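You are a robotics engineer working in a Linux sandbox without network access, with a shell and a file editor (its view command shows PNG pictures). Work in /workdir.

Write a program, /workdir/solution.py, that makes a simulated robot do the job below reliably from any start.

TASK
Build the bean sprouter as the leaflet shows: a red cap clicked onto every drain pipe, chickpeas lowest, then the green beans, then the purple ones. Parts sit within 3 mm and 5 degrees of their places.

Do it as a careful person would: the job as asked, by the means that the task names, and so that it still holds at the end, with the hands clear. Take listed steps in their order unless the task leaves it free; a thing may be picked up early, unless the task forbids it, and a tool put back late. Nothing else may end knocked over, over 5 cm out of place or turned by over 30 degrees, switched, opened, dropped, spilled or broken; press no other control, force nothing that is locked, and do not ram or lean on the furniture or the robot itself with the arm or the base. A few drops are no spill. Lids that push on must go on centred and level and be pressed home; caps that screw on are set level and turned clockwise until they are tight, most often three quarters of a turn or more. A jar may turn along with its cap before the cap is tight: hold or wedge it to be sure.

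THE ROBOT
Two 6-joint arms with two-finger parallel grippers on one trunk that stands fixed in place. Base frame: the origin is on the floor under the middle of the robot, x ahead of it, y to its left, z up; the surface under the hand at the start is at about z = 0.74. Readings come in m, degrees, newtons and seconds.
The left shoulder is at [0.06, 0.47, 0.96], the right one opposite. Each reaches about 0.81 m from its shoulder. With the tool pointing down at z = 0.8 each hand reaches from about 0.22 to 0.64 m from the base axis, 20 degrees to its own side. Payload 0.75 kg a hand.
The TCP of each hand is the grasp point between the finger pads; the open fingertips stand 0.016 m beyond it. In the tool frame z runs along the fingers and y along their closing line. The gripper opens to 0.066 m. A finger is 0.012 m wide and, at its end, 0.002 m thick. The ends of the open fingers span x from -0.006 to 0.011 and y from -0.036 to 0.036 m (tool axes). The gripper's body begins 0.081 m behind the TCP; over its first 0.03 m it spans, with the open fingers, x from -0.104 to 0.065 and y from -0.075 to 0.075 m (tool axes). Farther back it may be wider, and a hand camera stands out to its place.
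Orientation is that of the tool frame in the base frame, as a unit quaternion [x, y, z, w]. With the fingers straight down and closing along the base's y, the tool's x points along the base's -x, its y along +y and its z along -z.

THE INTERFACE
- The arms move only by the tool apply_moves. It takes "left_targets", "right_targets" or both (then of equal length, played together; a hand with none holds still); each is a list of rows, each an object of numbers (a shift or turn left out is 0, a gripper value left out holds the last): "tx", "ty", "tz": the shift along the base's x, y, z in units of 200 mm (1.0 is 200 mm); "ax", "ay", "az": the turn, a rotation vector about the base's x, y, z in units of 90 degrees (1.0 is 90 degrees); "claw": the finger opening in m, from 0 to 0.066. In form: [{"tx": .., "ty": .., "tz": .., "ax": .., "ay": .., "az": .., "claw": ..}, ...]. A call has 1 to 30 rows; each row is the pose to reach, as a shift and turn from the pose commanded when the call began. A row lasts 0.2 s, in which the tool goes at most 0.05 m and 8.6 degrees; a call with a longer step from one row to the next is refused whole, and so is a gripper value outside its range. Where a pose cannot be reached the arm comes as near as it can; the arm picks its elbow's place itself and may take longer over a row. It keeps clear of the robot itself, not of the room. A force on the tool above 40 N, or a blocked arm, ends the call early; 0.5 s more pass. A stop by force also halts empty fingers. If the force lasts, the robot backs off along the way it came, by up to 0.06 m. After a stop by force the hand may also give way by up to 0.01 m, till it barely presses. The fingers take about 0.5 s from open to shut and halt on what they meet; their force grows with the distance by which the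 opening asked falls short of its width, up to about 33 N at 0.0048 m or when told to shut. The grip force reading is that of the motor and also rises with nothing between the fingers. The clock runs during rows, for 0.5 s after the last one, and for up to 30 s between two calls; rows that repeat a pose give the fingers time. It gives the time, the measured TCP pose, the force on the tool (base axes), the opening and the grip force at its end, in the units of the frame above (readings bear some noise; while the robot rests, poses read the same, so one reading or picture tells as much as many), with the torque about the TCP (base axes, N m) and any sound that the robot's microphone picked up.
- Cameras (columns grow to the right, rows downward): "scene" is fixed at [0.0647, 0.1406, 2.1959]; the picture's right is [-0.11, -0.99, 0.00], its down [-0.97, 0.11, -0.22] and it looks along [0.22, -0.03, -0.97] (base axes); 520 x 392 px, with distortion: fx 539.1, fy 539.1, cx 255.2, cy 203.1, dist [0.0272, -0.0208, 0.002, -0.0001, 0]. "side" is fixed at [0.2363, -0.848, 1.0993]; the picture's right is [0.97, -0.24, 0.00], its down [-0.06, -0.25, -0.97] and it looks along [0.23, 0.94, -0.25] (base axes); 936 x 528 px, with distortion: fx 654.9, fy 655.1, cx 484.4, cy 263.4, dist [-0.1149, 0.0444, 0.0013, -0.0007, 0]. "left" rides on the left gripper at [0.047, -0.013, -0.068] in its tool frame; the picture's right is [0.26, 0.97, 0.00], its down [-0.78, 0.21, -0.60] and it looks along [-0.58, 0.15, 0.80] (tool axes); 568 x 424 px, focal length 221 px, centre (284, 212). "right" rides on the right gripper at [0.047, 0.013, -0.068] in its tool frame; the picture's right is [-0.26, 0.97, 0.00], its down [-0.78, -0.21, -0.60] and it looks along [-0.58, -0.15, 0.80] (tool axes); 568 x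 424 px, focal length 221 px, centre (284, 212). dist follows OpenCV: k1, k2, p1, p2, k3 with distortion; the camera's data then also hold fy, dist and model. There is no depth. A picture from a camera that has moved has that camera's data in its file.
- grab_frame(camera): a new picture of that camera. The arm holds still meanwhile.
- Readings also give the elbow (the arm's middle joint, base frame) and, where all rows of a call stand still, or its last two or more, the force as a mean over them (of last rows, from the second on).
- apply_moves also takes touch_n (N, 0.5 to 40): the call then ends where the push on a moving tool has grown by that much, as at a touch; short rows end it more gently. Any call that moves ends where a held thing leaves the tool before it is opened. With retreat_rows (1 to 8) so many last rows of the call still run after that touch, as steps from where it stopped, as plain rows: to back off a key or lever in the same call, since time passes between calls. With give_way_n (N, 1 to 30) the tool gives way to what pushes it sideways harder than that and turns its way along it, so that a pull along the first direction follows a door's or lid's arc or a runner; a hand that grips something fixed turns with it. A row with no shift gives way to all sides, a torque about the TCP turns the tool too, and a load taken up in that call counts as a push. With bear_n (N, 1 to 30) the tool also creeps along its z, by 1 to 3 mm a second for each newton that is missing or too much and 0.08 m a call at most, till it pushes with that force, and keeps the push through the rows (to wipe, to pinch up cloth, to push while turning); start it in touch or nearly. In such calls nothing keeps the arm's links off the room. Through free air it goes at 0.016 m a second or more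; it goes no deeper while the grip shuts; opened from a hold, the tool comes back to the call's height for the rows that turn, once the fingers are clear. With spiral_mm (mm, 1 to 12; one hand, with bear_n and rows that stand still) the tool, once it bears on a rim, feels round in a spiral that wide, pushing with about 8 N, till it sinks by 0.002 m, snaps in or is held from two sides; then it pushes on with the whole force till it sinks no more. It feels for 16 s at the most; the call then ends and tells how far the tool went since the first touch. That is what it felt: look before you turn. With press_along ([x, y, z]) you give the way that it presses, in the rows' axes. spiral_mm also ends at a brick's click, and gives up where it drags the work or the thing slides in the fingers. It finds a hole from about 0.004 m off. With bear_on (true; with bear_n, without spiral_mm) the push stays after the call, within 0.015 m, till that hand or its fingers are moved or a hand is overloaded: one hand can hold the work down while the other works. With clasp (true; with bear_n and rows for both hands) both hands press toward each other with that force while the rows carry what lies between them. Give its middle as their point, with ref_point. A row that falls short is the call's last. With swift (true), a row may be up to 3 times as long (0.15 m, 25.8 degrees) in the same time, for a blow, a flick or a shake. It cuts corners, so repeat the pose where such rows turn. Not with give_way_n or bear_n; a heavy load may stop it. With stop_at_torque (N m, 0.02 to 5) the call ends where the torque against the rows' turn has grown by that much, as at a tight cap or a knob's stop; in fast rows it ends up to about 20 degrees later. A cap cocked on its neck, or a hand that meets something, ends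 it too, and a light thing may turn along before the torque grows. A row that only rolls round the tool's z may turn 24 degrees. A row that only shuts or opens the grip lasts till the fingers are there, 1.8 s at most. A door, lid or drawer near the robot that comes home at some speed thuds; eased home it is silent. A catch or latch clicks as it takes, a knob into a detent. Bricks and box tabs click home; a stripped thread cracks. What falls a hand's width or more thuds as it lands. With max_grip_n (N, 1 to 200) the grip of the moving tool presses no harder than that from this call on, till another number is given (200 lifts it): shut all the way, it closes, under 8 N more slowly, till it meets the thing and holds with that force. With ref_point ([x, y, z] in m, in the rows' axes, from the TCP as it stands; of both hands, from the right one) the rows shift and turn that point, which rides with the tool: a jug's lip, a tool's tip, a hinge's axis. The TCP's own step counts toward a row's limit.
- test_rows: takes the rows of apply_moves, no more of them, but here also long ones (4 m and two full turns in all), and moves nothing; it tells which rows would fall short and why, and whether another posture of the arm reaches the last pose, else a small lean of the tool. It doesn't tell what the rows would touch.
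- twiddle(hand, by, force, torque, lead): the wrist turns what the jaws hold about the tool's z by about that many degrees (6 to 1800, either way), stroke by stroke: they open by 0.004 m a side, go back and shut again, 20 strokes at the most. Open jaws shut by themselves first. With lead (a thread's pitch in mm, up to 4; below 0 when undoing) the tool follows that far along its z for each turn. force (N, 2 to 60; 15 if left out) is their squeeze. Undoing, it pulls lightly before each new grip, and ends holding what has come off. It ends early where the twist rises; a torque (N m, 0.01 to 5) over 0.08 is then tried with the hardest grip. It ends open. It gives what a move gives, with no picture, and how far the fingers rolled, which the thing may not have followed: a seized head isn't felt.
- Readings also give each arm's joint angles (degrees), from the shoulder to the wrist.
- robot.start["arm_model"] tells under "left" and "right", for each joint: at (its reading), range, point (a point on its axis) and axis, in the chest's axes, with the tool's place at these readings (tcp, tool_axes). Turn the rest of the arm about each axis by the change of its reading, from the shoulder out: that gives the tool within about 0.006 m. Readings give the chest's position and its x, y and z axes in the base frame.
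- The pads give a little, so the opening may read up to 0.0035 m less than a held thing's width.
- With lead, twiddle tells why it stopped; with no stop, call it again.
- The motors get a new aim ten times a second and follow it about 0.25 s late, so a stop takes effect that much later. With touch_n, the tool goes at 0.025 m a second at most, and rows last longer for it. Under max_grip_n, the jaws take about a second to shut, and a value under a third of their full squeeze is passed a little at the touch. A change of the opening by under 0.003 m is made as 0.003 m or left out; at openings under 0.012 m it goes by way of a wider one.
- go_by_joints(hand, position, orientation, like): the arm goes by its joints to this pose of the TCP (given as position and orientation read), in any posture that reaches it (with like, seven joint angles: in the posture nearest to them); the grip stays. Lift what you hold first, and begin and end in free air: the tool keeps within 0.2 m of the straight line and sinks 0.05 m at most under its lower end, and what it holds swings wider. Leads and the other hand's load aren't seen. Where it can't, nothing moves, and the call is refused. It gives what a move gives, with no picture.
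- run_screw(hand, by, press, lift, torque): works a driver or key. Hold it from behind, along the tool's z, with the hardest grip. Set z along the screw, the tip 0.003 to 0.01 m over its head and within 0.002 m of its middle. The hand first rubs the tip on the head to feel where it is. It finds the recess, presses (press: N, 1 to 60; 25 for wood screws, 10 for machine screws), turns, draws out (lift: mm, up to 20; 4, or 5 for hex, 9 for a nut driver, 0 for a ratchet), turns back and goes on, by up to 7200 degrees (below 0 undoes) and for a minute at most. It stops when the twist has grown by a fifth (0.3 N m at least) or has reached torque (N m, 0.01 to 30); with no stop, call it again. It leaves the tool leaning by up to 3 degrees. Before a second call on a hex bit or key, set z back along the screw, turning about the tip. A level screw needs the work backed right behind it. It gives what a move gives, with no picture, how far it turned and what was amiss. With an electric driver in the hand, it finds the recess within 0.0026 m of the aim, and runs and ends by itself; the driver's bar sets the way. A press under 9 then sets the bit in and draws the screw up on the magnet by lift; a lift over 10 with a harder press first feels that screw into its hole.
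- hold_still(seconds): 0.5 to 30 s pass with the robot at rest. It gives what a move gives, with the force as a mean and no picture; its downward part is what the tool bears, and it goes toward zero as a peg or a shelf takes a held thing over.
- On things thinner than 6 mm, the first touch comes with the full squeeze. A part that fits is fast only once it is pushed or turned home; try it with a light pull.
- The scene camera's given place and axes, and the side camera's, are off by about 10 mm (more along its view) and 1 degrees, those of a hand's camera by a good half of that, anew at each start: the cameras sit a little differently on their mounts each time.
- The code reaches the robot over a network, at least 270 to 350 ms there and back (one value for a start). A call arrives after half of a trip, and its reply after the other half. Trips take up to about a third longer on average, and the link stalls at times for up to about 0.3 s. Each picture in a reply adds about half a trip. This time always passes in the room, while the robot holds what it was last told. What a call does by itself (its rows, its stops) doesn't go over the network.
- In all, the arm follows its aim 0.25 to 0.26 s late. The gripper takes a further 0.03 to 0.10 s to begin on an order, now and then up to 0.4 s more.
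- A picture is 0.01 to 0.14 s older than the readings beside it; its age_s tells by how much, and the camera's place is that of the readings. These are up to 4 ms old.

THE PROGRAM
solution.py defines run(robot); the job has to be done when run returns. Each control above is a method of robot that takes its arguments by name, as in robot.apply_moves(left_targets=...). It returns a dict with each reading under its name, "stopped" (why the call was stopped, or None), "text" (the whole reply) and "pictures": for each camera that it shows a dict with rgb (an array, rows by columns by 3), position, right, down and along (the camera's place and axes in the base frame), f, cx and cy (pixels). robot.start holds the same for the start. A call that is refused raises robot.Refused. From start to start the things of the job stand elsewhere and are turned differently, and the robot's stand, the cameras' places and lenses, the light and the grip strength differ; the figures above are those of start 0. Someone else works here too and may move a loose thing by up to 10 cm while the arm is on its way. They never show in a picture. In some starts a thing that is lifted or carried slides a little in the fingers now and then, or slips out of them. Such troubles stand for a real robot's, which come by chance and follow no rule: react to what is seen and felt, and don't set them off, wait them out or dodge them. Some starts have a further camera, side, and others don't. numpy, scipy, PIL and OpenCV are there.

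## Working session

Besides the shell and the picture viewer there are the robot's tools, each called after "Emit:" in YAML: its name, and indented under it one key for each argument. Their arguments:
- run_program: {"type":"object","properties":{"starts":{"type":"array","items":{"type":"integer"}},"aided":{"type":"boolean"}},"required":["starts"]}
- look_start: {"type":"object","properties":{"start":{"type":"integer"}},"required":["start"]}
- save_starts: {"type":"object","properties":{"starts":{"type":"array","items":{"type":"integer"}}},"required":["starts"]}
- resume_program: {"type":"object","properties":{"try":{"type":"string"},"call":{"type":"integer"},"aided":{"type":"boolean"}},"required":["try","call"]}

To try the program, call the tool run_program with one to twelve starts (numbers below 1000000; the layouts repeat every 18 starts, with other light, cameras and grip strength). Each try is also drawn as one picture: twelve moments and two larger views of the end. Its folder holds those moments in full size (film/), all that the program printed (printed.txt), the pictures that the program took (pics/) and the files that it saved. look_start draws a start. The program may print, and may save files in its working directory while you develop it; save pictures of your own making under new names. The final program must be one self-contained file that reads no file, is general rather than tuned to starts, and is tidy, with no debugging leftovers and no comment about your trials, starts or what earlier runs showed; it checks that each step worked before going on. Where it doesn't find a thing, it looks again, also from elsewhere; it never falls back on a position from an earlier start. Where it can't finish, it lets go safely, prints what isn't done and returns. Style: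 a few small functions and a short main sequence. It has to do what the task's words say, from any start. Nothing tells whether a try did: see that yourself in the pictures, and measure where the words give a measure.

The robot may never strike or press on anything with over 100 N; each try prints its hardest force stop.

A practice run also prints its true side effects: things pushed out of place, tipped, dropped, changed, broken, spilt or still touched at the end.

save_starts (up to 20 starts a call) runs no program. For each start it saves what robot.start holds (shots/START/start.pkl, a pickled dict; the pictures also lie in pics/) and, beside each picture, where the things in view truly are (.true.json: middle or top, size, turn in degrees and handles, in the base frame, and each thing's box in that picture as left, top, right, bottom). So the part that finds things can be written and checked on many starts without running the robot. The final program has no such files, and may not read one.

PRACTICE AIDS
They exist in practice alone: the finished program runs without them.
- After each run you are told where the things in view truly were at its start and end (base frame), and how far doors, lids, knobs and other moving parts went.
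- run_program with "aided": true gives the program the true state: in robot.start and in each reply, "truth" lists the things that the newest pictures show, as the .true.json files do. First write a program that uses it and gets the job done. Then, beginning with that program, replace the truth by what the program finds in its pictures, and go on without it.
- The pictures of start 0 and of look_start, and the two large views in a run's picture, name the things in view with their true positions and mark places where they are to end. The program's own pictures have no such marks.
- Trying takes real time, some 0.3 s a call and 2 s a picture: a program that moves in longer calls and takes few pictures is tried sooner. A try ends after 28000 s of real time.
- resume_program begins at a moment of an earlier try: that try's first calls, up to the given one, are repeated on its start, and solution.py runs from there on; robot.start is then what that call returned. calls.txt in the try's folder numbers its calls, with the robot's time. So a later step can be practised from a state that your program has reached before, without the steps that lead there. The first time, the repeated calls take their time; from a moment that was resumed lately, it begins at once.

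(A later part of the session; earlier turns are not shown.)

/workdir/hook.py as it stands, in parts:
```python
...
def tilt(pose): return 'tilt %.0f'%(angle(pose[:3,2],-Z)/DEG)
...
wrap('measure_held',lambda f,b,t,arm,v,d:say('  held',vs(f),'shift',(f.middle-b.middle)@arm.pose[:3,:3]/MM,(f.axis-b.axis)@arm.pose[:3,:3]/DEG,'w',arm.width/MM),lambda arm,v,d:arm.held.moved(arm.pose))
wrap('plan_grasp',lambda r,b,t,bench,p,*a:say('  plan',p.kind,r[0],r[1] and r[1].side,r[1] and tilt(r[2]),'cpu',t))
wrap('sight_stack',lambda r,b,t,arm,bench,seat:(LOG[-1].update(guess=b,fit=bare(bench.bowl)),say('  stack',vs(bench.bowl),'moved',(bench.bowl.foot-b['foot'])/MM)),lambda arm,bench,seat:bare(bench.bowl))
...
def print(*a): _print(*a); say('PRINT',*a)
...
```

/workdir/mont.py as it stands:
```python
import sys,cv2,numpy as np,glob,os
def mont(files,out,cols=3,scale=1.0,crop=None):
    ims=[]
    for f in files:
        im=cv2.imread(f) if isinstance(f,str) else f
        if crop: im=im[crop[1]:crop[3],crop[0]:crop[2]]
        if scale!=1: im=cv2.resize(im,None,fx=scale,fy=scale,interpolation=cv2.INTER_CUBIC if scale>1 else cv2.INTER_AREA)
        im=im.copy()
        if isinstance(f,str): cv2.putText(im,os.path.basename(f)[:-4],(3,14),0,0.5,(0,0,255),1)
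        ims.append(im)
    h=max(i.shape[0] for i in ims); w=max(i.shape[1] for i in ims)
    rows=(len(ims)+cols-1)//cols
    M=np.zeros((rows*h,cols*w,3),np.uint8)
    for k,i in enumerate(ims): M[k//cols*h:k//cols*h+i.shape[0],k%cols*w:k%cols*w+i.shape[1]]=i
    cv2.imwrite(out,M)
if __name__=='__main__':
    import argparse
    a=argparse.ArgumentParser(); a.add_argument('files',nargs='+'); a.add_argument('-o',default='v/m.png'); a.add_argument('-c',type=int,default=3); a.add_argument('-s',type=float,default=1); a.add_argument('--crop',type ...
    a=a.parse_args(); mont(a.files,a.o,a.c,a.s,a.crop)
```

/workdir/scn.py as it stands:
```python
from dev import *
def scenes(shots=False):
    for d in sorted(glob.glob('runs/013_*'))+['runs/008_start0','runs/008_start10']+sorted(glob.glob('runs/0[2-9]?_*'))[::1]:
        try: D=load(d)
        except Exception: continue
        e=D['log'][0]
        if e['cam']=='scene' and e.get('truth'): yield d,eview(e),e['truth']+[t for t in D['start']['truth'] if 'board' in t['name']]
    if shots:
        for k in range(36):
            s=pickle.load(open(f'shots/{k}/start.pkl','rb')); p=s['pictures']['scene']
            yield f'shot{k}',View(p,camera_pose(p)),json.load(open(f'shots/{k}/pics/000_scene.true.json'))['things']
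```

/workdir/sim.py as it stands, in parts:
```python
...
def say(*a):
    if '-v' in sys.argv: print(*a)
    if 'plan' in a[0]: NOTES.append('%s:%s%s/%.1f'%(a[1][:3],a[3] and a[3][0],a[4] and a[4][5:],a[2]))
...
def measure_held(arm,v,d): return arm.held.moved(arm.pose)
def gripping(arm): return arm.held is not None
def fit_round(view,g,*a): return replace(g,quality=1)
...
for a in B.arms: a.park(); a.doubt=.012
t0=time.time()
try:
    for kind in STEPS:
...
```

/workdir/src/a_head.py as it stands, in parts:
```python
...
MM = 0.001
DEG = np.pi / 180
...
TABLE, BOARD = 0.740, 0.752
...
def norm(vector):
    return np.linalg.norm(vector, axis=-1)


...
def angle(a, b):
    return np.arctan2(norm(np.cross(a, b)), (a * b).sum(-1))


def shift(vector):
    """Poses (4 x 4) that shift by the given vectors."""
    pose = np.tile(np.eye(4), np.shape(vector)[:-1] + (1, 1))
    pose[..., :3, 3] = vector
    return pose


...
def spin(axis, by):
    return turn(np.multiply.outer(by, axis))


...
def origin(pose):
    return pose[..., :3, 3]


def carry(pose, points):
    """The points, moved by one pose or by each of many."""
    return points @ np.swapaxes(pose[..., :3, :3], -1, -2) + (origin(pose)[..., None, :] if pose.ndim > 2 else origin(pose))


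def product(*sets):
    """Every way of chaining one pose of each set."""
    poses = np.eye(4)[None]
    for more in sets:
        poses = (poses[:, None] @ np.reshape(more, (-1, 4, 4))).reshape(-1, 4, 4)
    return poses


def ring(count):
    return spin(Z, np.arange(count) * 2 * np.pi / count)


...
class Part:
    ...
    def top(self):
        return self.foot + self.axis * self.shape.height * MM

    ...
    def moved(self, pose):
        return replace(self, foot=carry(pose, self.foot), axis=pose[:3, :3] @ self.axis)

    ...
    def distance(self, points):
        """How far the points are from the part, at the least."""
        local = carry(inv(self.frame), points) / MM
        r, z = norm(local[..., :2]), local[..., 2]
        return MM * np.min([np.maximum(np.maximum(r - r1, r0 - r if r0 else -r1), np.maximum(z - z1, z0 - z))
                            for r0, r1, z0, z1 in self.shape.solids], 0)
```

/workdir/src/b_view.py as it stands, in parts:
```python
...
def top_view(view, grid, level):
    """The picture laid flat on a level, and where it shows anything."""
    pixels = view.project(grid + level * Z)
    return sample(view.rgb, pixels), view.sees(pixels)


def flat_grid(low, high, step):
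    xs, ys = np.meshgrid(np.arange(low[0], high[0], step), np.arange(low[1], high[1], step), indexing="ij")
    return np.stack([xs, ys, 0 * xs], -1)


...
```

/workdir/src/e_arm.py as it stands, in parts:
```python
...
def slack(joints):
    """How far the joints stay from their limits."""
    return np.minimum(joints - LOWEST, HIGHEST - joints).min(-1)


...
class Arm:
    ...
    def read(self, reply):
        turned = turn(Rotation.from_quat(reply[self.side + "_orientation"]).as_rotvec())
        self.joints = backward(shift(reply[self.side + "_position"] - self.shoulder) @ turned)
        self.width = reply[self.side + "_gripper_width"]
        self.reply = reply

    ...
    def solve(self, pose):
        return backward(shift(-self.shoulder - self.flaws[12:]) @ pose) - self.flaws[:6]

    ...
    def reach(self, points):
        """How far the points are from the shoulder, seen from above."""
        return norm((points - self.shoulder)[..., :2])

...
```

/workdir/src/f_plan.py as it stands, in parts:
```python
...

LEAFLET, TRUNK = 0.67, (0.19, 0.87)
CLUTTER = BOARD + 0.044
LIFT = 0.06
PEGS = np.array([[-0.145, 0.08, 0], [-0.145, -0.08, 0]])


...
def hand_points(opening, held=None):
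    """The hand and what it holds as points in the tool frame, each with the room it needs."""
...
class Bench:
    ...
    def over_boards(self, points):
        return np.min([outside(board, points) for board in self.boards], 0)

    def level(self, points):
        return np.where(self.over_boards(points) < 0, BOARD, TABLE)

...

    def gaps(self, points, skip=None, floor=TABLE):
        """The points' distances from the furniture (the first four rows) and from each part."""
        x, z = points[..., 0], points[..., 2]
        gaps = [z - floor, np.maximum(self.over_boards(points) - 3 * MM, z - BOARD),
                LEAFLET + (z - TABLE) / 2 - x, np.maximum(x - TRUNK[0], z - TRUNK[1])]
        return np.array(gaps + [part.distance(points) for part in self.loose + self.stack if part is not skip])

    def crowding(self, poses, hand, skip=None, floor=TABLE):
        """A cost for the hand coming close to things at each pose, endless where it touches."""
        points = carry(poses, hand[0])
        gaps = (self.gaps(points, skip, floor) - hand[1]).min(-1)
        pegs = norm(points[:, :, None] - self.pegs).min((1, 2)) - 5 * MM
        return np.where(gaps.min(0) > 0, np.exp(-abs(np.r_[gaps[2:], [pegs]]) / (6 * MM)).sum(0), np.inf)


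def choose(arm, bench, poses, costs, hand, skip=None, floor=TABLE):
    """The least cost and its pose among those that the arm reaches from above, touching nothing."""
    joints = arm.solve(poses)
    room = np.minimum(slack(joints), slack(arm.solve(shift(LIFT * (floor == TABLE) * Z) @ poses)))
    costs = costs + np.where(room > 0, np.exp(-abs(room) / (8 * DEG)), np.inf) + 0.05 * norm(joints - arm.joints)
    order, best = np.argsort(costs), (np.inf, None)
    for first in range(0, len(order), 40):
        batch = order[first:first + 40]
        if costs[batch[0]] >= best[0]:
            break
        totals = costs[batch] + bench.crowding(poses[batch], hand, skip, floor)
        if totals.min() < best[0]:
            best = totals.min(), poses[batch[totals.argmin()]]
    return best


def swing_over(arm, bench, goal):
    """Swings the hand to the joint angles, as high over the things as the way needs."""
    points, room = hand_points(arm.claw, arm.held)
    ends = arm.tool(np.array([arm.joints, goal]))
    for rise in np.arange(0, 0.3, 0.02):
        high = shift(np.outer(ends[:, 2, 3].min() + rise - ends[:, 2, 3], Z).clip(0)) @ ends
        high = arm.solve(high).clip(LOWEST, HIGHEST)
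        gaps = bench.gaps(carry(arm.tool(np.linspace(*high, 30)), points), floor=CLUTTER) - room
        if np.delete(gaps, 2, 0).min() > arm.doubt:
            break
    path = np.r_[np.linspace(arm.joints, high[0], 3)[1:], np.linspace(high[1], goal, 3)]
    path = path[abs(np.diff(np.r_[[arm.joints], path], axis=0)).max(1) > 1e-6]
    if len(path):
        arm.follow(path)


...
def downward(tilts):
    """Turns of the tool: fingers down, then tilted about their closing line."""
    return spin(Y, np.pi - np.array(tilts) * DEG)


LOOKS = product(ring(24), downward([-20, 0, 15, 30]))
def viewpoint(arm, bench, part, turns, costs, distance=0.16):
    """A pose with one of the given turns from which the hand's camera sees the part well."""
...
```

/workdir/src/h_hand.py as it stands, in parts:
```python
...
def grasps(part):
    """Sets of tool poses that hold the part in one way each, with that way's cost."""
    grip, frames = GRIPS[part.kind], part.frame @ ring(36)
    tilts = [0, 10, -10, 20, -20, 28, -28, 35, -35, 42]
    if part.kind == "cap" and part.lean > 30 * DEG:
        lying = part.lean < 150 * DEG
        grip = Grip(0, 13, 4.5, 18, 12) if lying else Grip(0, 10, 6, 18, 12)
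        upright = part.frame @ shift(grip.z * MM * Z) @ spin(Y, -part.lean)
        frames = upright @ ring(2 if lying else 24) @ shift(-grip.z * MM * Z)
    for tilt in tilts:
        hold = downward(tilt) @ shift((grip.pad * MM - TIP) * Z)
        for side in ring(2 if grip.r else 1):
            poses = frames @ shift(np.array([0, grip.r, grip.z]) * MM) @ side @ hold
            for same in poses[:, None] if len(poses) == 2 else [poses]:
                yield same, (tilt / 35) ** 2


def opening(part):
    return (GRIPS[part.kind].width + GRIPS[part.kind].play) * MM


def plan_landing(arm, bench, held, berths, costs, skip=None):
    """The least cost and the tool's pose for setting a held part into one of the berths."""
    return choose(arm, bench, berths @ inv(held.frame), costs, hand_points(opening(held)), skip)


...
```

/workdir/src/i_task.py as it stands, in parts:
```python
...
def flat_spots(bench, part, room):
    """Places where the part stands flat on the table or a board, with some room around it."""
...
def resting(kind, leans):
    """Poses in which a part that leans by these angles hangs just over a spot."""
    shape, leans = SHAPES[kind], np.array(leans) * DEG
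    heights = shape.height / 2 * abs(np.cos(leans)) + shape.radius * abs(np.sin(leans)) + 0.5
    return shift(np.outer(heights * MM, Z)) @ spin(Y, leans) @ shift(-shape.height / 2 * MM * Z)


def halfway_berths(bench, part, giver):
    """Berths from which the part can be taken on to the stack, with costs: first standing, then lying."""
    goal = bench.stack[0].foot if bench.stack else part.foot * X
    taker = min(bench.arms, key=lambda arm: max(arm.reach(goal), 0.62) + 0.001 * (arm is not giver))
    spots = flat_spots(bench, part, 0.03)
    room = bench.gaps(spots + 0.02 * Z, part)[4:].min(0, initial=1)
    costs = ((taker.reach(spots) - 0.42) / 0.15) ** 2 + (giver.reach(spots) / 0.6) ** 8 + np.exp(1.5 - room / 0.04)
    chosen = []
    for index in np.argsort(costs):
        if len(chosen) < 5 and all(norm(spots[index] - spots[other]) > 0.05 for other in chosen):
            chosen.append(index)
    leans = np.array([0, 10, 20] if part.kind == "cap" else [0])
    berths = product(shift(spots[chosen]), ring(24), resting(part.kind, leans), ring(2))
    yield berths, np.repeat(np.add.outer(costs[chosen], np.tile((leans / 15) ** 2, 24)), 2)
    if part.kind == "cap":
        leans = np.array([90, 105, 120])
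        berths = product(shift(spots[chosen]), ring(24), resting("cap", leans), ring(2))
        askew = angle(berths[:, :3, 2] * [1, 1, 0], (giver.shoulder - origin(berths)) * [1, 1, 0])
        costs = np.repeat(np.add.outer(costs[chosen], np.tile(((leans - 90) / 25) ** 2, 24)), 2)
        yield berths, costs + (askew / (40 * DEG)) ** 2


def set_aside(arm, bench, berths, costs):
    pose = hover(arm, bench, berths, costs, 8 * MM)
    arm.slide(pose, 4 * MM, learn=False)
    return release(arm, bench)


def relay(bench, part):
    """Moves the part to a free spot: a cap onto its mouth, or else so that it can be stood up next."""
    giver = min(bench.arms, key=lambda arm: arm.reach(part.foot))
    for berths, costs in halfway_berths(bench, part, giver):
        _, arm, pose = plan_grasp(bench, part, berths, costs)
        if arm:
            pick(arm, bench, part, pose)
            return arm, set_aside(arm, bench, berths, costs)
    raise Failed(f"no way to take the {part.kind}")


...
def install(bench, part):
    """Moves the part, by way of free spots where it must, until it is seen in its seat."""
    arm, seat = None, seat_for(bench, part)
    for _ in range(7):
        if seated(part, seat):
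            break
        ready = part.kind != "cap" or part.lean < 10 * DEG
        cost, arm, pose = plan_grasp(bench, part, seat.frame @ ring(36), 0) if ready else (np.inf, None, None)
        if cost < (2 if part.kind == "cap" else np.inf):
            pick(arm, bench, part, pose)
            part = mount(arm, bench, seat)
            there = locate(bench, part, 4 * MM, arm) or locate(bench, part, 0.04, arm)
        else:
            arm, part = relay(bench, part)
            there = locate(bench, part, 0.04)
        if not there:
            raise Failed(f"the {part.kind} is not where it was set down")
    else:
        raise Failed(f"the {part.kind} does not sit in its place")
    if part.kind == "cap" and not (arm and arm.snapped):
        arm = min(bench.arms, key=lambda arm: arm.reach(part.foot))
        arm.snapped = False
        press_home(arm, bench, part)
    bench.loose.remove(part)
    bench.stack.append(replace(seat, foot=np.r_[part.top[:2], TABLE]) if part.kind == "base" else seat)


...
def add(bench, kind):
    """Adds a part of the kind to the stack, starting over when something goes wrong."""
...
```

```bash
cd /workdir && kill -- -$(cat /tmp/bash_jobs.1000/38083e215de2/pid); sleep 1; timeout -s INT 100 python3 -u sim.py 0 0 -v 2>&1 | grep -v "settle\|grip\|refit\|held\|release\|stack\|hover" | tail -40 | cut -c1-200
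```

```text
  plan tier 0.32361519462068455 left tilt 0 cpu 2.405009021999998
DONE tier real 34
STEP cap
  plan cap 26.96024561281607 left tilt 28 cpu 40.498821697000004
Traceback (most recent call last):
  File "/workdir/sim.py", line 59, in <module>
    if any(p.kind==kind for p in B.loose): add(B,kind)
                                           ~~~^^^^^^^^
  File "/workdir/hook.py", line 38, in g
    t=time.process_time(); b=before(*a,**k) if before else None; r=f(*a,**k); after(r,b,time.process_time()-t,*a,**k); return r
                                                                   ~^^^^^^^^
  File "/workdir/src/i_task.py", line 210, in add
    return install(bench, find(bench, kind, attempt))
  File "/workdir/src/i_task.py", line 152, in install
    arm, part = relay(bench, part)
                ~~~~~^^^^^^^^^^^^^
  File "/workdir/src/i_task.py", line 86, in relay
    return arm, set_aside(arm, bench, berths, costs)
                ~~~~~~~~~^^^^^^^^^^^^^^^^^^^^^^^^^^^
  File "/workdir/src/i_task.py", line 74, in set_aside
  File "/workdir/hook.py", line 38, in g
    t=time.process_time(); b=before(*a,**k) if before else None; r=f(*a,**k); after(r,b,time.process_time()-t,*a,**k); return r
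                                                                   ~^^^^^^^^
  File "/workdir/src/h_hand.py", line 43, in plan_landing
  File "/workdir/src/f_plan.py", line 107, in choose
    totals = costs[batch] + bench.crowding(poses[batch], hand, skip, floor)
                            ~~~~~~~~~~~~~~^^^^^^^^^^^^^^^^^^^^^^^^^^^^^^^^^
  File "/workdir/src/f_plan.py", line 92, in crowding
    gaps = (self.gaps(points, skip, floor) - hand[1]).min(-1)
            ~~~~~~~~~^^^^^^^^^^^^^^^^^^^^^
  File "/workdir/src/f_plan.py", line 87, in gaps
  File "/workdir/src/a_head.py", line 182, in distance
    r, z = norm(local[..., :2]), local[..., 2]
           ~~~~^^^^^^^^^^^^^^^^
  File "/workdir/src/a_head.py", line 26, in norm
    def norm(vector):
    
KeyboardInterrupt
```

```bash
cd /workdir && python3 - <<'E'
s=open('src/f_plan.py').read()
a=s.index('    def gaps(self'); b=s.index('def swing_over')
s=s[:a]+'''    def gaps(self, points, skip=None, floor=TABLE):
        """The points' distances from the furniture (the first four rows) and from the parts near them."""
        x, z = points[..., 0], points[..., 2]
        gaps = [z - floor, np.maximum(self.over_boards(points) - 3 * MM, z - BOARD),
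                LEAFLET + (z - TABLE) / 2 - x, np.maximum(x - TRUNK[0], z - TRUNK[1])]
        for part in self.loose + self.stack:
            near = (z < part.top[2] + 0.06) & (abs(x - part.foot[0]) < 0.11) & (abs(points[..., 1] - part.foot[1]) < 0.11)
            if part is not skip and near.any():
                gaps.append(np.full_like(z, 0.05))
                gaps[-1][near] = part.distance(points[near])
        return np.array(gaps)

    def crowding(self, poses, hand, skip=None, floor=TABLE):
        """A cost for the hand coming close to things at each pose, endless where it touches."""
        gaps = (self.gaps(carry(poses, hand[0]), skip, floor) - hand[1]).min(-1)
        pegs = norm(carry(poses, hand[0][hand[0][:, 2] > 0])[:, :, None] - self.pegs).min((1, 2)) - 5 * MM
        return np.where(gaps.min(0) > 0, np.exp(-abs(np.r_[gaps[2:], [pegs]]) / (6 * MM)).sum(0), np.inf)


def choose(arm, bench, poses, costs, hand, skip=None, floor=TABLE, limit=WORST):
    """The least cost and its pose among those that the arm reaches from above, touching nothing."""
    joints = arm.solve(poses)
    room = np.minimum(slack(joints), slack(arm.solve(shift(LIFT * (floor == TABLE) * Z) @ poses)))
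    clear = (poses[:, 2, :3] @ hand[0].T - hand[1]).min(1) + poses[:, 2, 3] > np.maximum(floor, bench.level(origin(poses)))
    costs = costs + np.where(clear & (room > 0), np.exp(-abs(room) / (8 * DEG)), np.inf) + 0.05 * norm(joints - arm.joints)
    order, best = np.argsort(costs), (np.inf, None)
    for batch in np.array_split(order, len(order) // 20 + 1):
        if costs[batch[0]] >= limit:
            break
        totals = costs[batch] + bench.crowding(poses[batch], hand, skip, floor)
        if totals.min() < limit:
            limit, _ = best = totals.min(), poses[batch[totals.argmin()]]
    return best


'''+s[b:]
s=s.replace("LIFT = 0.06\n","LIFT = 0.06\nWORST = 7.0\n")
open('src/f_plan.py','w').write(s)
s=open('src/h_hand.py').read()
a=s.index('def plan_landing'); b=s.index('def gripping')
s=s[:a]+'''def plan_landing(arm, bench, held, berths, costs, skip=None, limit=WORST):
    """The least cost and the tool's pose for setting a held part into one of the berths."""
    return choose(arm, bench, berths @ inv(held.frame), costs, hand_points(opening(held)), skip, limit=limit)


def plan_grasp(bench, part, berths, costs, limit=WORST):
    """The arm and its tool's pose for taking a part so that it can go into one of the berths."""
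    best = None, None
    for arm in sorted(bench.arms, key=lambda arm: arm.reach(part.foot)):
        for poses, cost in grasps(part) if arm.reach(part.foot) < 0.85 else ():
            cost, pose = choose(arm, bench, poses, cost, hand_points(opening(part)), part, limit=limit)
            if cost < limit:
                cost += plan_landing(arm, bench, part.moved(inv(pose)), berths, costs, part, limit - cost)[0]
            if cost < limit:
                limit, best = cost, (arm, pose)
    return best


'''+s[b:]
open('src/h_hand.py','w').write(s)
s=open('src/i_task.py').read()
s=s.replace("    room = bench.gaps(spots + 0.02 * Z, part)[4:].min(0, initial=1)\n","    room = np.min([other.distance(spots) for other in bench.loose + bench.stack if other is not part], 0)\n")
s=s.replace("    chosen = []\n","    chosen, costs = [], costs - costs.min()\n")
s=s.replace("        _, arm, pose = plan_grasp(bench, part, berths, costs)","        arm, pose = plan_grasp(bench, part, berths, costs)")
s=s.replace('''        ready = part.kind != "cap" or part.lean < 10 * DEG
        cost, arm, pose = plan_grasp(bench, part, seat.frame @ ring(36), 0) if ready else (np.inf, None, None)
        if cost < (2 if part.kind == "cap" else np.inf):
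''','''        limit = WORST if part.kind != "cap" else 2 if part.lean < 10 * DEG else 0
        arm, pose = plan_grasp(bench, part, seat.frame @ ring(36), 0, limit)
        if arm:
''')
open('src/i_task.py','w').write(s)
s=open('hook.py').read()
s=s.replace("say('  plan',p.kind,r[0],r[1] and r[1].side,r[1] and tilt(r[2]),'cpu',t)","say('  plan',p.kind,t,r[0] and r[0].side,r[0] and tilt(r[1]))")
open('hook.py','w').write(s)
E
timeout -s INT 400 python3 -u sim.py 0 0 2>&1 | tail -40 | cut -c1-700
```

```text
                                           ~~~^^^^^^^^
  File "/workdir/hook.py", line 38, in g
    t=time.process_time(); b=before(*a,**k) if before else None; r=f(*a,**k); after(r,b,time.process_time()-t,*a,**k); return r
                                                                   ~^^^^^^^^
  File "/workdir/src/i_task.py", line 210, in add
    return install(bench, find(bench, kind, attempt))
                          ~~~~^^^^^^^^^^^^^^^^^^^^^^
  File "/workdir/src/i_task.py", line 184, in find
    if locate(bench, part, 0.03):
       ~~~~~~^^^^^^^^^^^^^^^^^^^
  File "/workdir/src/g_look.py", line 105, in locate
    travel(arm, bench, viewpoint(arm, bench, part, LOOKS, costs, distance))
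                       ~~~~~~~~~^^^^^^^^^^^^^^^^^^^^^^^^^^^^^^^^^^^^^^^^^^
  File "/workdir/src/f_plan.py", line 184, in viewpoint
    return choose(arm, bench, poses, costs, (points, room + arm.doubt), floor=CLUTTER)[1]
           ~~~~~~^^^^^^^^^^^^^^^^^^^^^^^^^^^^^^^^^^^^^^^^^^^^^^^^^^^^^^^^^^^^^^^^^^^^^
  File "/workdir/src/f_plan.py", line 112, in choose
    totals = costs[batch] + bench.crowding(poses[batch], hand, skip, floor)
                            ~~~~~~~~~~~~~~^^^^^^^^^^^^^^^^^^^^^^^^^^^^^^^^^
  File "/workdir/src/f_plan.py", line 97, in crowding
    gaps = (self.gaps(carry(poses, hand[0]), skip, floor) - hand[1]).min(-1)
            ~~~~~~~~~^^^^^^^^^^^^^^^^^^^^^^^^^^^^^^^^^^^^
  File "/workdir/src/f_plan.py", line 92, in gaps
    gaps[-1][near] = part.distance(points[near])
                     ~~~~~~~~~~~~~^^^^^^^^^^^^^^
  File "/workdir/src/a_head.py", line 181, in distance
    local = carry(inv(self.frame), points) / MM
                      ^^^^^^^^^^
  File "/workdir/src/a_head.py", line 149, in frame
    return shift(self.foot) @ spin(Z, np.arctan2(self.axis[1], self.axis[0])) @ spin(Y, self.lean)
                                                                                        ^^^^^^^^^
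  File "/workdir/src/a_head.py", line 144, in lean
    return angle(self.axis, Z)
  File "/workdir/src/a_head.py", line 35, in angle
    return np.arctan2(norm(np.cross(a, b)), (a * b).sum(-1))
                           ~~~~~~~~^^^^^^
    multiply(a1, b2, out=cp0)
    ~~~~~~~~^^^^^^^^^^^^^^^^^
KeyboardInterrupt
```

```bash
cd /workdir && top -bn1 | head -12; timeout -s INT 120 python3 -u sim.py 0 0 -v 2>&1 | grep -v "settle\|grip\|held\|release\|stack\|hover" | grep -v "^  File\|^    " | tail -40 | cut -c1-160
```

```text
top - 09:55:34 up  2:15,  0 users,  load average: 0.68, 0.96, 0.87
Tasks: 80 total, 1 running, 79 sleep, 0 d-sleep, 0 stopped, 0 zombie
%Cpu(s):  0.0 us,  0.0 sy,  0.0 ni, 95.3 id,  2.3 wa,  0.0 hi,  0.0 si,  2.3 st 
MiB Mem :   3984.7 total,   3535.9 free,    325.9 used,    342.9 buff/cache     
MiB Swap:      0.0 total,      0.0 free,      0.0 used.   3658.9 avail Mem 

  PID USER      PR  NI    VIRT    RES    SHR S  %CPU  %MEM     TIME+ COMMAND
    1 root      10 -10   65332  13044   9988 S   0.0   0.3   0:25.52 process_a+
    2 root      20   0       0      0      0 S   0.0   0.0   0:00.00 kthreadd
    3 root      20   0       0      0      0 S   0.0   0.0   0:00.00 pool_work+
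    4 root       0 -20       0      0      0 I   0.0   0.0   0:00.00 kworker/R+
    5 root       0 -20       0      0      0 I   0.0   0.0   0:00.00 kworker/R+
  plan cap 0.03448141000000504 None None
  plan cap 0.20190220799999992 None None
  plan cap 0.23712141699999734 left tilt 0
  plan cap 0.035773742000003494 None None
  plan cap 0.22931590199999619 None None
  plan cap 0.7427577099999993 left tilt 0
  plan cap 0.036672826000000214 None None
  plan cap 0.5942694750000044 None None
  plan cap 0.9712152630000048 left tilt 0
  plan cap 0.03339904100000268 None None
  plan cap 0.5897593919999977 None None
  plan cap 0.893459239000002 left tilt 0
  plan cap 0.04025955900000611 None None
  plan cap 0.5741342510000038 None None
  plan cap 0.8242314009999987 left tilt 0
  plan cap 0.04186984300000063 None None
  plan cap 0.6146422019999989 None None
  plan cap 0.9173057460000038 left tilt 0
  plan cap 0.04170204499999386 None None
  plan cap 0.6437772519999996 None None
  plan cap 0.9709003490000043 left tilt 0
cap: the cap does not sit in its place
  plan cap 0.037035199999991164 None None
  plan cap 0.282337842000004 None None
  plan cap 0.5542058319999938 left tilt 0
  plan cap 0.01563638000000367 None None
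  plan cap 0.989870959000001 left tilt 20
  plan cap 1.2899972459999987 None None
  plan cap 11.773586934999997 left tilt 20
  plan cap 0.5884004879999907 left tilt 0
DONE cap real 83
STEP chickpeas
  plan chickpeas 0.965021536000009 right tilt 10
DONE chickpeas real 96
STEP tier
  plan tier 2.890492863999995 left tilt 0
DONE tier real 109
STEP cap
Traceback (most recent call last):
KeyboardInterrupt
```

```bash
cd /workdir && python3 - <<'E'
s=open('src/f_plan.py').read()
a=s.index('def choose'); b=s.index('    order, best = ')
s=s[:a]+'''def strain(arm, poses, lift=LIFT):
    """A cost for the arm nearing its joints' limits at the poses or above them, endless beyond the limits."""
    room = np.minimum(slack(arm.solve(poses)), slack(arm.solve(shift(lift * Z) @ poses)))
    return np.where(room > 0, np.exp(-abs(room) / (8 * DEG)), np.inf)


def choose(arm, bench, poses, costs, hand, skip=None, floor=TABLE, limit=WORST):
    """The least cost and its pose among those that the arm reaches from above, touching nothing."""
    lowest = (poses[:, 2, :3] @ hand[0].T - hand[1]).min(1) + poses[:, 2, 3]
    costs = costs + strain(arm, poses, LIFT * (floor == TABLE)) + 0.05 * norm(arm.solve(poses) - arm.joints)
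    costs[lowest < np.maximum(floor, bench.level(origin(poses)))] = np.inf
'''+s[b:]
open('src/f_plan.py','w').write(s)
s=open('src/h_hand.py').read()
s=s.replace("tilts = [0, 10, -10, 20, -20, 28, -28, 35, -35, 42]","tilts = [0, 10, -10, 20, -20, 28, -28, 35, -35, 42, -42, 47]")
open('src/h_hand.py','w').write(s)
s=open('src/i_task.py').read()
a=s.index('def halfway_berths'); b=s.index('def set_aside')
s=s[:a]+'''def halfway_spots(bench, part, giver):
    """A few free spots, as poses, that suit the giving arm and the one that goes on to the stack; with costs."""
    goal = bench.stack[0].foot if bench.stack else part.foot * X
    taker = min(bench.arms, key=lambda arm: max(arm.reach(goal), 0.62) + 0.001 * (arm is not giver))
    spots = flat_spots(bench, part, 0.03)
    room = np.min([other.distance(spots) for other in bench.loose + bench.stack if other is not part], 0)
    costs = ((taker.reach(spots) - 0.42) / 0.2) ** 2 + (giver.reach(spots) / 0.6) ** 8 + np.exp(1.5 - room / 0.04)
    chosen = []
    for index in np.argsort(costs):
        if len(chosen) < 6 and all(norm(spots[index] - spots[other]) > 0.05 for other in chosen):
            chosen.append(index)
    return product(shift(spots[chosen]), ring(24)), np.repeat(costs[chosen] - costs.min(), 24) / 2


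def halfway_berths(bench, part, giver):
    """Sets of berths on the way to the stack, with costs: first standing, then (a cap) lying handily."""
    spots, costs = halfway_spots(bench, part, giver)
    leans = np.array([0, 8, 16] if part.kind == "cap" else [0])
    yield product(spots, resting(part.kind, leans), ring(2)), np.add.outer(costs, (leans / 14) ** 2).repeat(2)
    if part.kind == "cap":
        holds = product(spots, shift(0.015 * Z), [downward(40), spin(Z, np.pi) @ downward(-40)])
        ease = strain(giver, holds) + bench.crowding(holds, hand_points(opening(part)), part)
        costs, leans = costs + 2 * ease.reshape(-1, 2).min(1), np.array([90, 105, 120])
        berths = product(spots, spin(Z, np.pi), resting("cap", leans), ring(2))
        yield berths, np.add.outer(costs, ((leans - 90) / 25) ** 2).repeat(2)


'''+s[b:]
open('src/i_task.py','w').write(s)
E
python3 - <<'E'
exec(open('/workdir/dev.py').read())
print(downward(40)[:3,2], (spin(Z,np.pi)@downward(-40))[:3,2], (spin(Z,np.pi)@resting('cap',[90])[0])[:3,2])
E
timeout -s INT 400 python3 -u sim.py 0 0 2>&1 | tail -12 | cut -c1-900
```

```text
[ 0.6  0.  -0.8] [ 0.6 -0.  -0.8] [-1.  0.  0.]
    return choose(arm, bench, poses, costs, (points, room + arm.doubt), floor=CLUTTER)[1]
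           ~~~~~~^^^^^^^^^^^^^^^^^^^^^^^^^^^^^^^^^^^^^^^^^^^^^^^^^^^^^^^^^^^^^^^^^^^^^
  File "/workdir/src/f_plan.py", line 117, in choose
    totals = costs[batch] + bench.crowding(poses[batch], hand, skip, floor)
                            ~~~~~~~~~~~~~~^^^^^^^^^^^^^^^^^^^^^^^^^^^^^^^^^
  File "/workdir/src/f_plan.py", line 97, in crowding
    gaps = (self.gaps(carry(poses, hand[0]), skip, floor) - hand[1]).min(-1)
            ~~~~~~~~~^^^^^^^^^^^^^^^^^^^^^^^^^^^^^^^^^^^^
  File "/workdir/src/f_plan.py", line 89, in gaps
    near = (z < part.top[2] + 0.06) & (abs(x - part.foot[0]) < 0.11) & (abs(points[..., 1] - part.foot[1]) < 0.11)
                                       ~~~^^^^^^^^^^^^^^^^^^
KeyboardInterrupt
```

```bash
cd /workdir && cat > prof.py <<'E'
import cProfile,pstats,sys,signal
sys.argv=['sim.py']+sys.argv[1:]
def h(*a): raise KeyboardInterrupt
signal.signal(signal.SIGALRM,h); signal.alarm(100)
p=cProfile.Profile()
try: p.runctx(open('sim.py').read(),G:={'__name__':'x'},G)
except KeyboardInterrupt: pass
pstats.Stats(p).sort_stats('cumtime').print_stats(22)
E
python3 -u prof.py 0 0 -v 2>&1 | grep -v "settle\|   grip\|  held\|  release\|  stack\|  hover" | cut -c1-140
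```

```text
STEP base
  plan base 0.15145505999999997 left tilt 0
DONE base real 2
STEP tier
  plan tier 0.1476715629999994 left tilt 0
DONE tier real 3
STEP cap
  plan cap 0.10996732599999959 None None
  plan cap 1.5888456379999996 left tilt 28
  plan cap 0.21698837099999935 left tilt 0
DONE cap real 8
STEP chickpeas
  plan chickpeas 0.35930989600000096 right tilt 10
DONE chickpeas real 10
STEP tier
  plan tier 0.4960176159999996 left tilt 0
DONE tier real 12
STEP cap
  plan cap 0.11086040500000038 None None
  plan cap 1.0676671320000004 None None
  plan cap 0.7116169229999976 None None
cap: no way to take the cap
  plan cap 0.06899926999999906 None None
  plan cap 1.3991092579999957 None None
  plan cap 1.4742416929999962 None None
cap: no way to take the cap
         38773058 function calls (38748419 primitive calls) in 99.992 seconds

   Ordered by: cumulative time
   List reduced from 3537 to 22 due to restriction <22>

   ncalls  tottime  percall  cumtime  percall filename:lineno(function)
        8    0.000    0.000  130.198   16.275 /workdir/src/i_task.py:180(find)
      682    1.838    0.003  113.756    0.167 /workdir/src/f_plan.py:95(crowding)
    186/6    0.004    0.000  112.182   18.697 /workdir/hook.py:37(g)
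        6    0.000    0.000   98.227   16.371 /workdir/src/i_task.py:211(add)
      590    0.929    0.002   84.811    0.144 /workdir/src/f_plan.py:108(choose)
       14    0.007    0.000   82.952    5.925 /workdir/src/g_look.py:100(locate)
       18    0.091    0.005   81.179    4.510 /workdir/src/f_plan.py:164(viewpoint)
      993   17.424    0.018   79.175    0.080 /workdir/src/f_plan.py:83(gaps)
   120846    4.208    0.000   52.685    0.000 /workdir/src/a_head.py:179(distance)
   121460    1.162    0.000   37.256    0.000 /workdir/src/a_head.py:146(frame)
   263048    0.472    0.000   23.180    0.000 /workdir/src/a_head.py:52(spin)
   264117    5.619    0.000   21.882    0.000 /workdir/src/a_head.py:45(turn)
        7    0.000    0.000   17.669    2.524 /workdir/src/i_task.py:144(install)
   121532    0.126    0.000   12.802    0.000 /workdir/src/a_head.py:142(lean)
   121678    0.832    0.000   12.715    0.000 /workdir/src/a_head.py:34(angle)
   786118    1.188    0.000   12.243    0.000 /workdir/src/a_head.py:26(norm)
        3    0.000    0.000    9.800    3.267 /workdir/src/i_task.py:84(relay)
  1469958    9.800    0.000    9.800    0.000 {method 'reduce' of 'numpy.ufunc' objects}
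       13    0.005    0.000    7.142    0.549 /workdir/src/h_hand.py:46(plan_grasp)
```

```bash
cd /workdir && python3 - <<'E'
s=open('src/a_head.py').read()
s=s.replace('''        local = carry(inv(self.frame), points) / MM
        r, z = norm(local[..., :2]), local[..., 2]
''','''        local = (points - self.foot) / MM
        z = local @ self.axis
        r = norm(local - z[..., None] * self.axis)
''').replace("    return np.linalg.norm(vector, axis=-1)","    return np.sqrt(np.einsum(\"...i,...i\", vector, vector))")
open('src/a_head.py','w').write(s)
s=open('src/f_plan.py').read()
s=s.replace("np.full_like(z, 0.05)","np.full_like(z, 0.1)")
open('src/f_plan.py','w').write(s)
s=open('sim.py').read()
s=s.replace("t0=time.time()\ntry:","if '-i' in sys.argv: raise SystemExit\nt0=time.time()\ntry:")
open('sim.py','w').write(s)
E
cat > t10.py <<'E'
import sys; sys.argv=['','0','0','-i']
try: exec(open('sim.py').read())
except SystemExit: pass
for c in [p for p in B.loose if p.kind=='cap']:
    arm=min(B.arms,key=lambda a:a.reach(c.foot)); t=time.time(); g=viewpoint(arm,B,c,LOOKS,0.3*angle(LOOKS[:,:3,2],-Z),.13); print(c.middle/MM,c.axis*10,g is not None and origin(g)/MM,time.time()-t)
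    for poses,cost in grasps(c):
        h=hand_points(opening(c)); print('   ',tilt(poses[0]),strain(arm,poses),((B.gaps(carry(poses,h[0]),c)-h[1]).min(-1)/MM).ravel().round(),arm.solve(poses)/DEG) if c.foot[0]<.27 else 0
E
python3 t10.py
```

```text
[311. 320. 761.] [-6.5 -7.6  0. ] [317.1 315.  850.3] 0.507911205291748
[299. 262. 761.] [-1.2  9.9  0. ] [290.2 249.  827.9] 0.33658432960510254
[ 337. -159.  761.] [9.7 2.5 0. ] [ 349.3 -169.7  827.5] 0.3064138889312744
[ 258. -159.  749.] [9.9 1.  0.2] [ 266.2 -160.1  837.7] 0.32682156562805176
    tilt 0 [0.] [  4.   9. 354.  -7.  33.] [[ 57.4  26.9 116.2  -0.   36.9  51.4]]
    tilt 0 [0.] [  4.   9. 381. -22.  64.  83.  33.] [[  57.4   26.9  116.2    0.    36.9 -128.6]]
    tilt 10 [0.1] [  3.  12. 382. -24.  40.] [[ 62.1  24.9 121.3 -17.2  29.3  70.9]]
    tilt 10 [0.] [  3.   7. 361.  -9.  51.  74.  25.] [[  53.2   30.2  110.4   10.1   46.7 -140.1]]
    tilt 10 [0.] [  3.   7. 327.   8.  48.  25.] [[ 53.2  30.2 110.4  10.1  46.7  39.9]]
    tilt 10 [0.1] [  3.  12. 401. -42.  40.] [[  62.1   24.9  121.3  -17.2   29.3 -109.1]]
    tilt 20 [0.2] [  2.  15. 405. -39.  47.] [[ 67.3  24.6 125.5 -42.6  26.3  99.3]]
    tilt 20 [0.1] [  2.   5. 343.   7.  36.  65.  17.] [[  49.6   34.6  104.    16.3   57.2 -147.1]]
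    tilt 20 [0.] [  2.   5. 301.  25.  25.  72.  17.] [[ 49.6  34.6 104.   16.3  57.2  32.9]]
    tilt 20 [0.2] [  2.  15. 405. -65.  47.] [[ 67.3  24.6 125.5 -42.6  26.3 -80.7]]
    tilt 28 [0.1] [  1.  17. 405. -49.  52.] [[ 71.6  25.6 128.  -62.9  28.7 122.6]]
    tilt 28 [0.1] [  1.   4. 329.  16.  23.  57.  12.] [[  47.2   38.8   98.5   19.8   65.8 -150.7]]
    tilt 28 [0.] [  1.   4. 277.  39.   6.  57.  12.] [[47.2 38.8 98.5 19.8 65.8 29.3]]
    tilt 28 [0.1] [  1.  17. 405. -83.  52.] [[ 71.6  25.6 128.  -62.9  28.7 -57.4]]
    tilt 35 [0.1] [  1.  17. 405. -56.  52.] [[ 75.3  27.5 129.6 -76.1  33.6 138.7]]
    tilt 35 [0.1] [  1.   3. 316.  34.  11.  51.   2.] [[  45.4   42.8   93.6   22.3   73.3 -152.8]]
    tilt 35 [0.1] [  1.   3. 258.  51.  -7.  51.   8.] [[45.4 42.8 93.6 22.3 73.3 27.2]]
    tilt 35 [0.1] [  1.  17. 405. -88.  52.] [[ 75.3  27.5 129.6 -76.1  33.6 -41.3]]
    tilt 42 [0.1] [  1.  17. 406. -61.  52.] [[ 78.9  30.2 130.5 -84.5  40.  150.4]]
    tilt 42 [0.1] [  1.  -1. 288.  52.  -0.  39.   2.] [[  43.8   47.1   88.4   24.6   80.8 -154.2]]
    tilt 42 [0.1] [  1.  -2. 241.  59.  -9.  39.   5.] [[43.8 47.1 88.4 24.6 80.8 25.8]]
    tilt 42 [0.] [  1.  17. 406. -93.  52.] [[ 78.9  30.2 130.5 -84.5  40.  -29.6]]
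    tilt 47 [0.2] [  1.  17. 406. -65.  53.] [[ 81.3  32.6 130.7 -88.4  45.1 156.8]]
    tilt 47 [0.2] [  1.  -3. 266.  59.  -1.  31.  -6.] [[  42.8   50.3   84.7   26.1   86.  -154.8]]
```

```bash
cd /workdir && cat > t11.py <<'E'
from scn import *
ims=[]
S=list(scenes())
for z in (.80,.83,.86):
  for d,v,T in [S[i] for i in (0,5,6,7)]:
    im=top_view(v,flat_grid((-.05,-.7),(.3,.7),2.5*MM),z)[0]; im=(255*(im.clip(0,255)/255)**.6)[::-1,::-1,::-1].astype(np.uint8).copy()
    for x in (.1,.15,.2): cv2.line(im,(0,int((.3-x)/.0025)),(560,int((.3-x)/.0025)),(0,0,255),1)
    ims.append(im)
mont(ims,'v/m.png',4,.85)
E
python3 t11.py
```

```text
(no output)
```

View /workdir/v/m.png

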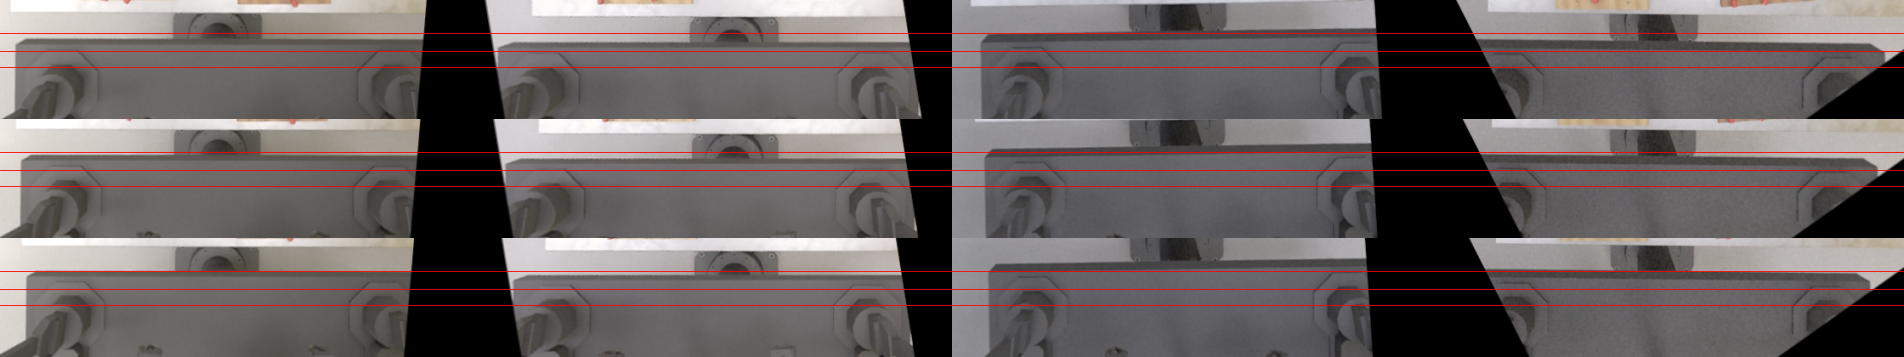

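```bash
cd /workdir && sed -i 's/LEAFLET, TRUNK = 0.67, (0.19, 0.87)/LEAFLET, TRUNK = 0.67, (0.175, 0.84)/' src/f_plan.py && python3 - <<'E'
s=open('/workdir/src/f_plan.py').read()
s=s.replace("for batch in np.array_split(order, len(order) // 20 + 1):","for batch in np.array_split(order, len(order) // 20 + 1)[:60]:")
open('/workdir/src/f_plan.py','w').write(s)
E
export OMP_NUM_THREADS=1 OPENBLAS_NUM_THREADS=1; seq 0 7 | xargs -P2 -I{} sh -c 'timeout -s INT 130 python3 -u sim.py {} {} 2>&1 | tail -8 | cut -c1-700'
```

```text
cap: no way to take the cap
cap: no way to take the cap
cap: no way to take the cap
cap: no way to take the cap
cap: no way to take the cap
cap: no way to take the cap
cap: no way to take the cap
cap: no way to take the cap
cap: no way to take the cap
cap: no way to take the cap
cap: no way to take the cap
cap: no way to take the cap
cap: no way to take the cap
cap: no way to take the cap
cap: no way to take the cap
FAILED the cap could not be put in
4 site [330.  45.] calls 79 time 198 cpu 20 bas:l20/0.1 tie:l0/0.1 cap:NoneNone/0.0 cap:NoneNone/0.0 cap:NoneNone/0.0 cap:NoneNone/0.0 cap:NoneNone/0.0 cap:NoneNone/0.0 cap:NoneNone/0.0 cap:NoneNone/0.1 cap:NoneNone/0.1 cap:NoneNone/0.0 cap:NoneNone/0.2 cap:NoneNone/0.2 cap:NoneNone/0.0 cap:NoneNone/0.3 cap:NoneNone/0.3 cap:NoneNone/0.0 cap:NoneNone/0.6 cap:NoneNone/0.6
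    g=B.gaps(carry(P,hand_points(arm.claw,arm.held)[0])).min(1)
      ~~~~~~^^^^^^^^^^^^^^^^^^^^^^^^^^^^^^^^^^^^^^^^^^^^
  File "/workdir/src/f_plan.py", line 90, in gaps
    if part is not skip and near.any():
                            ~~~~~~~~^^
    return umr_any(a, axis, dtype, out, keepdims)
KeyboardInterrupt
cap: no way to take the cap
cap: no way to take the cap
cap: no way to take the cap
cap: no way to take the cap
cap: no way to take the cap
cap: no way to take the cap
cap: no way to take the cap
cap: no way to take the cap
FAILED the cap could not be put in
7 site [320.  40.] calls 87 time 214 cpu 31 bas:l0/0.1 tie:l0/0.1 cap:NoneNone/0.0 cap:NoneNone/0.1 cap:NoneNone/0.1 cap:NoneNone/0.0 cap:NoneNone/0.1 cap:NoneNone/0.1 cap:NoneNone/0.0 cap:NoneNone/0.2 cap:NoneNone/0.2 cap:NoneNone/0.0 cap:NoneNone/0.3 cap:NoneNone/0.3 cap:NoneNone/0.0 cap:NoneNone/0.7 cap:NoneNone/0.7 cap:NoneNone/0.0 cap:NoneNone/1.3 cap:NoneNone/1.4
            ~~~~~~~~~^^^^^^^^^^^^^^^^^^^^^^^^^^^^^^^^^^^^
  File "/workdir/src/f_plan.py", line 92, in gaps
    gaps[-1][near] = part.distance(points[near])
                     ~~~~~~~~~~~~~^^^^^^^^^^^^^^
  File "/workdir/src/a_head.py", line 184, in distance
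    return MM * np.min([np.maximum(np.maximum(r - r1, r0 - r if r0 else -r1), np.maximum(z - z1, z0 - z))
                                   ~~~~~~~~~~^^^^^^^^^^^^^^^^^^^^^^^^^^^^^^^
KeyboardInterrupt
```

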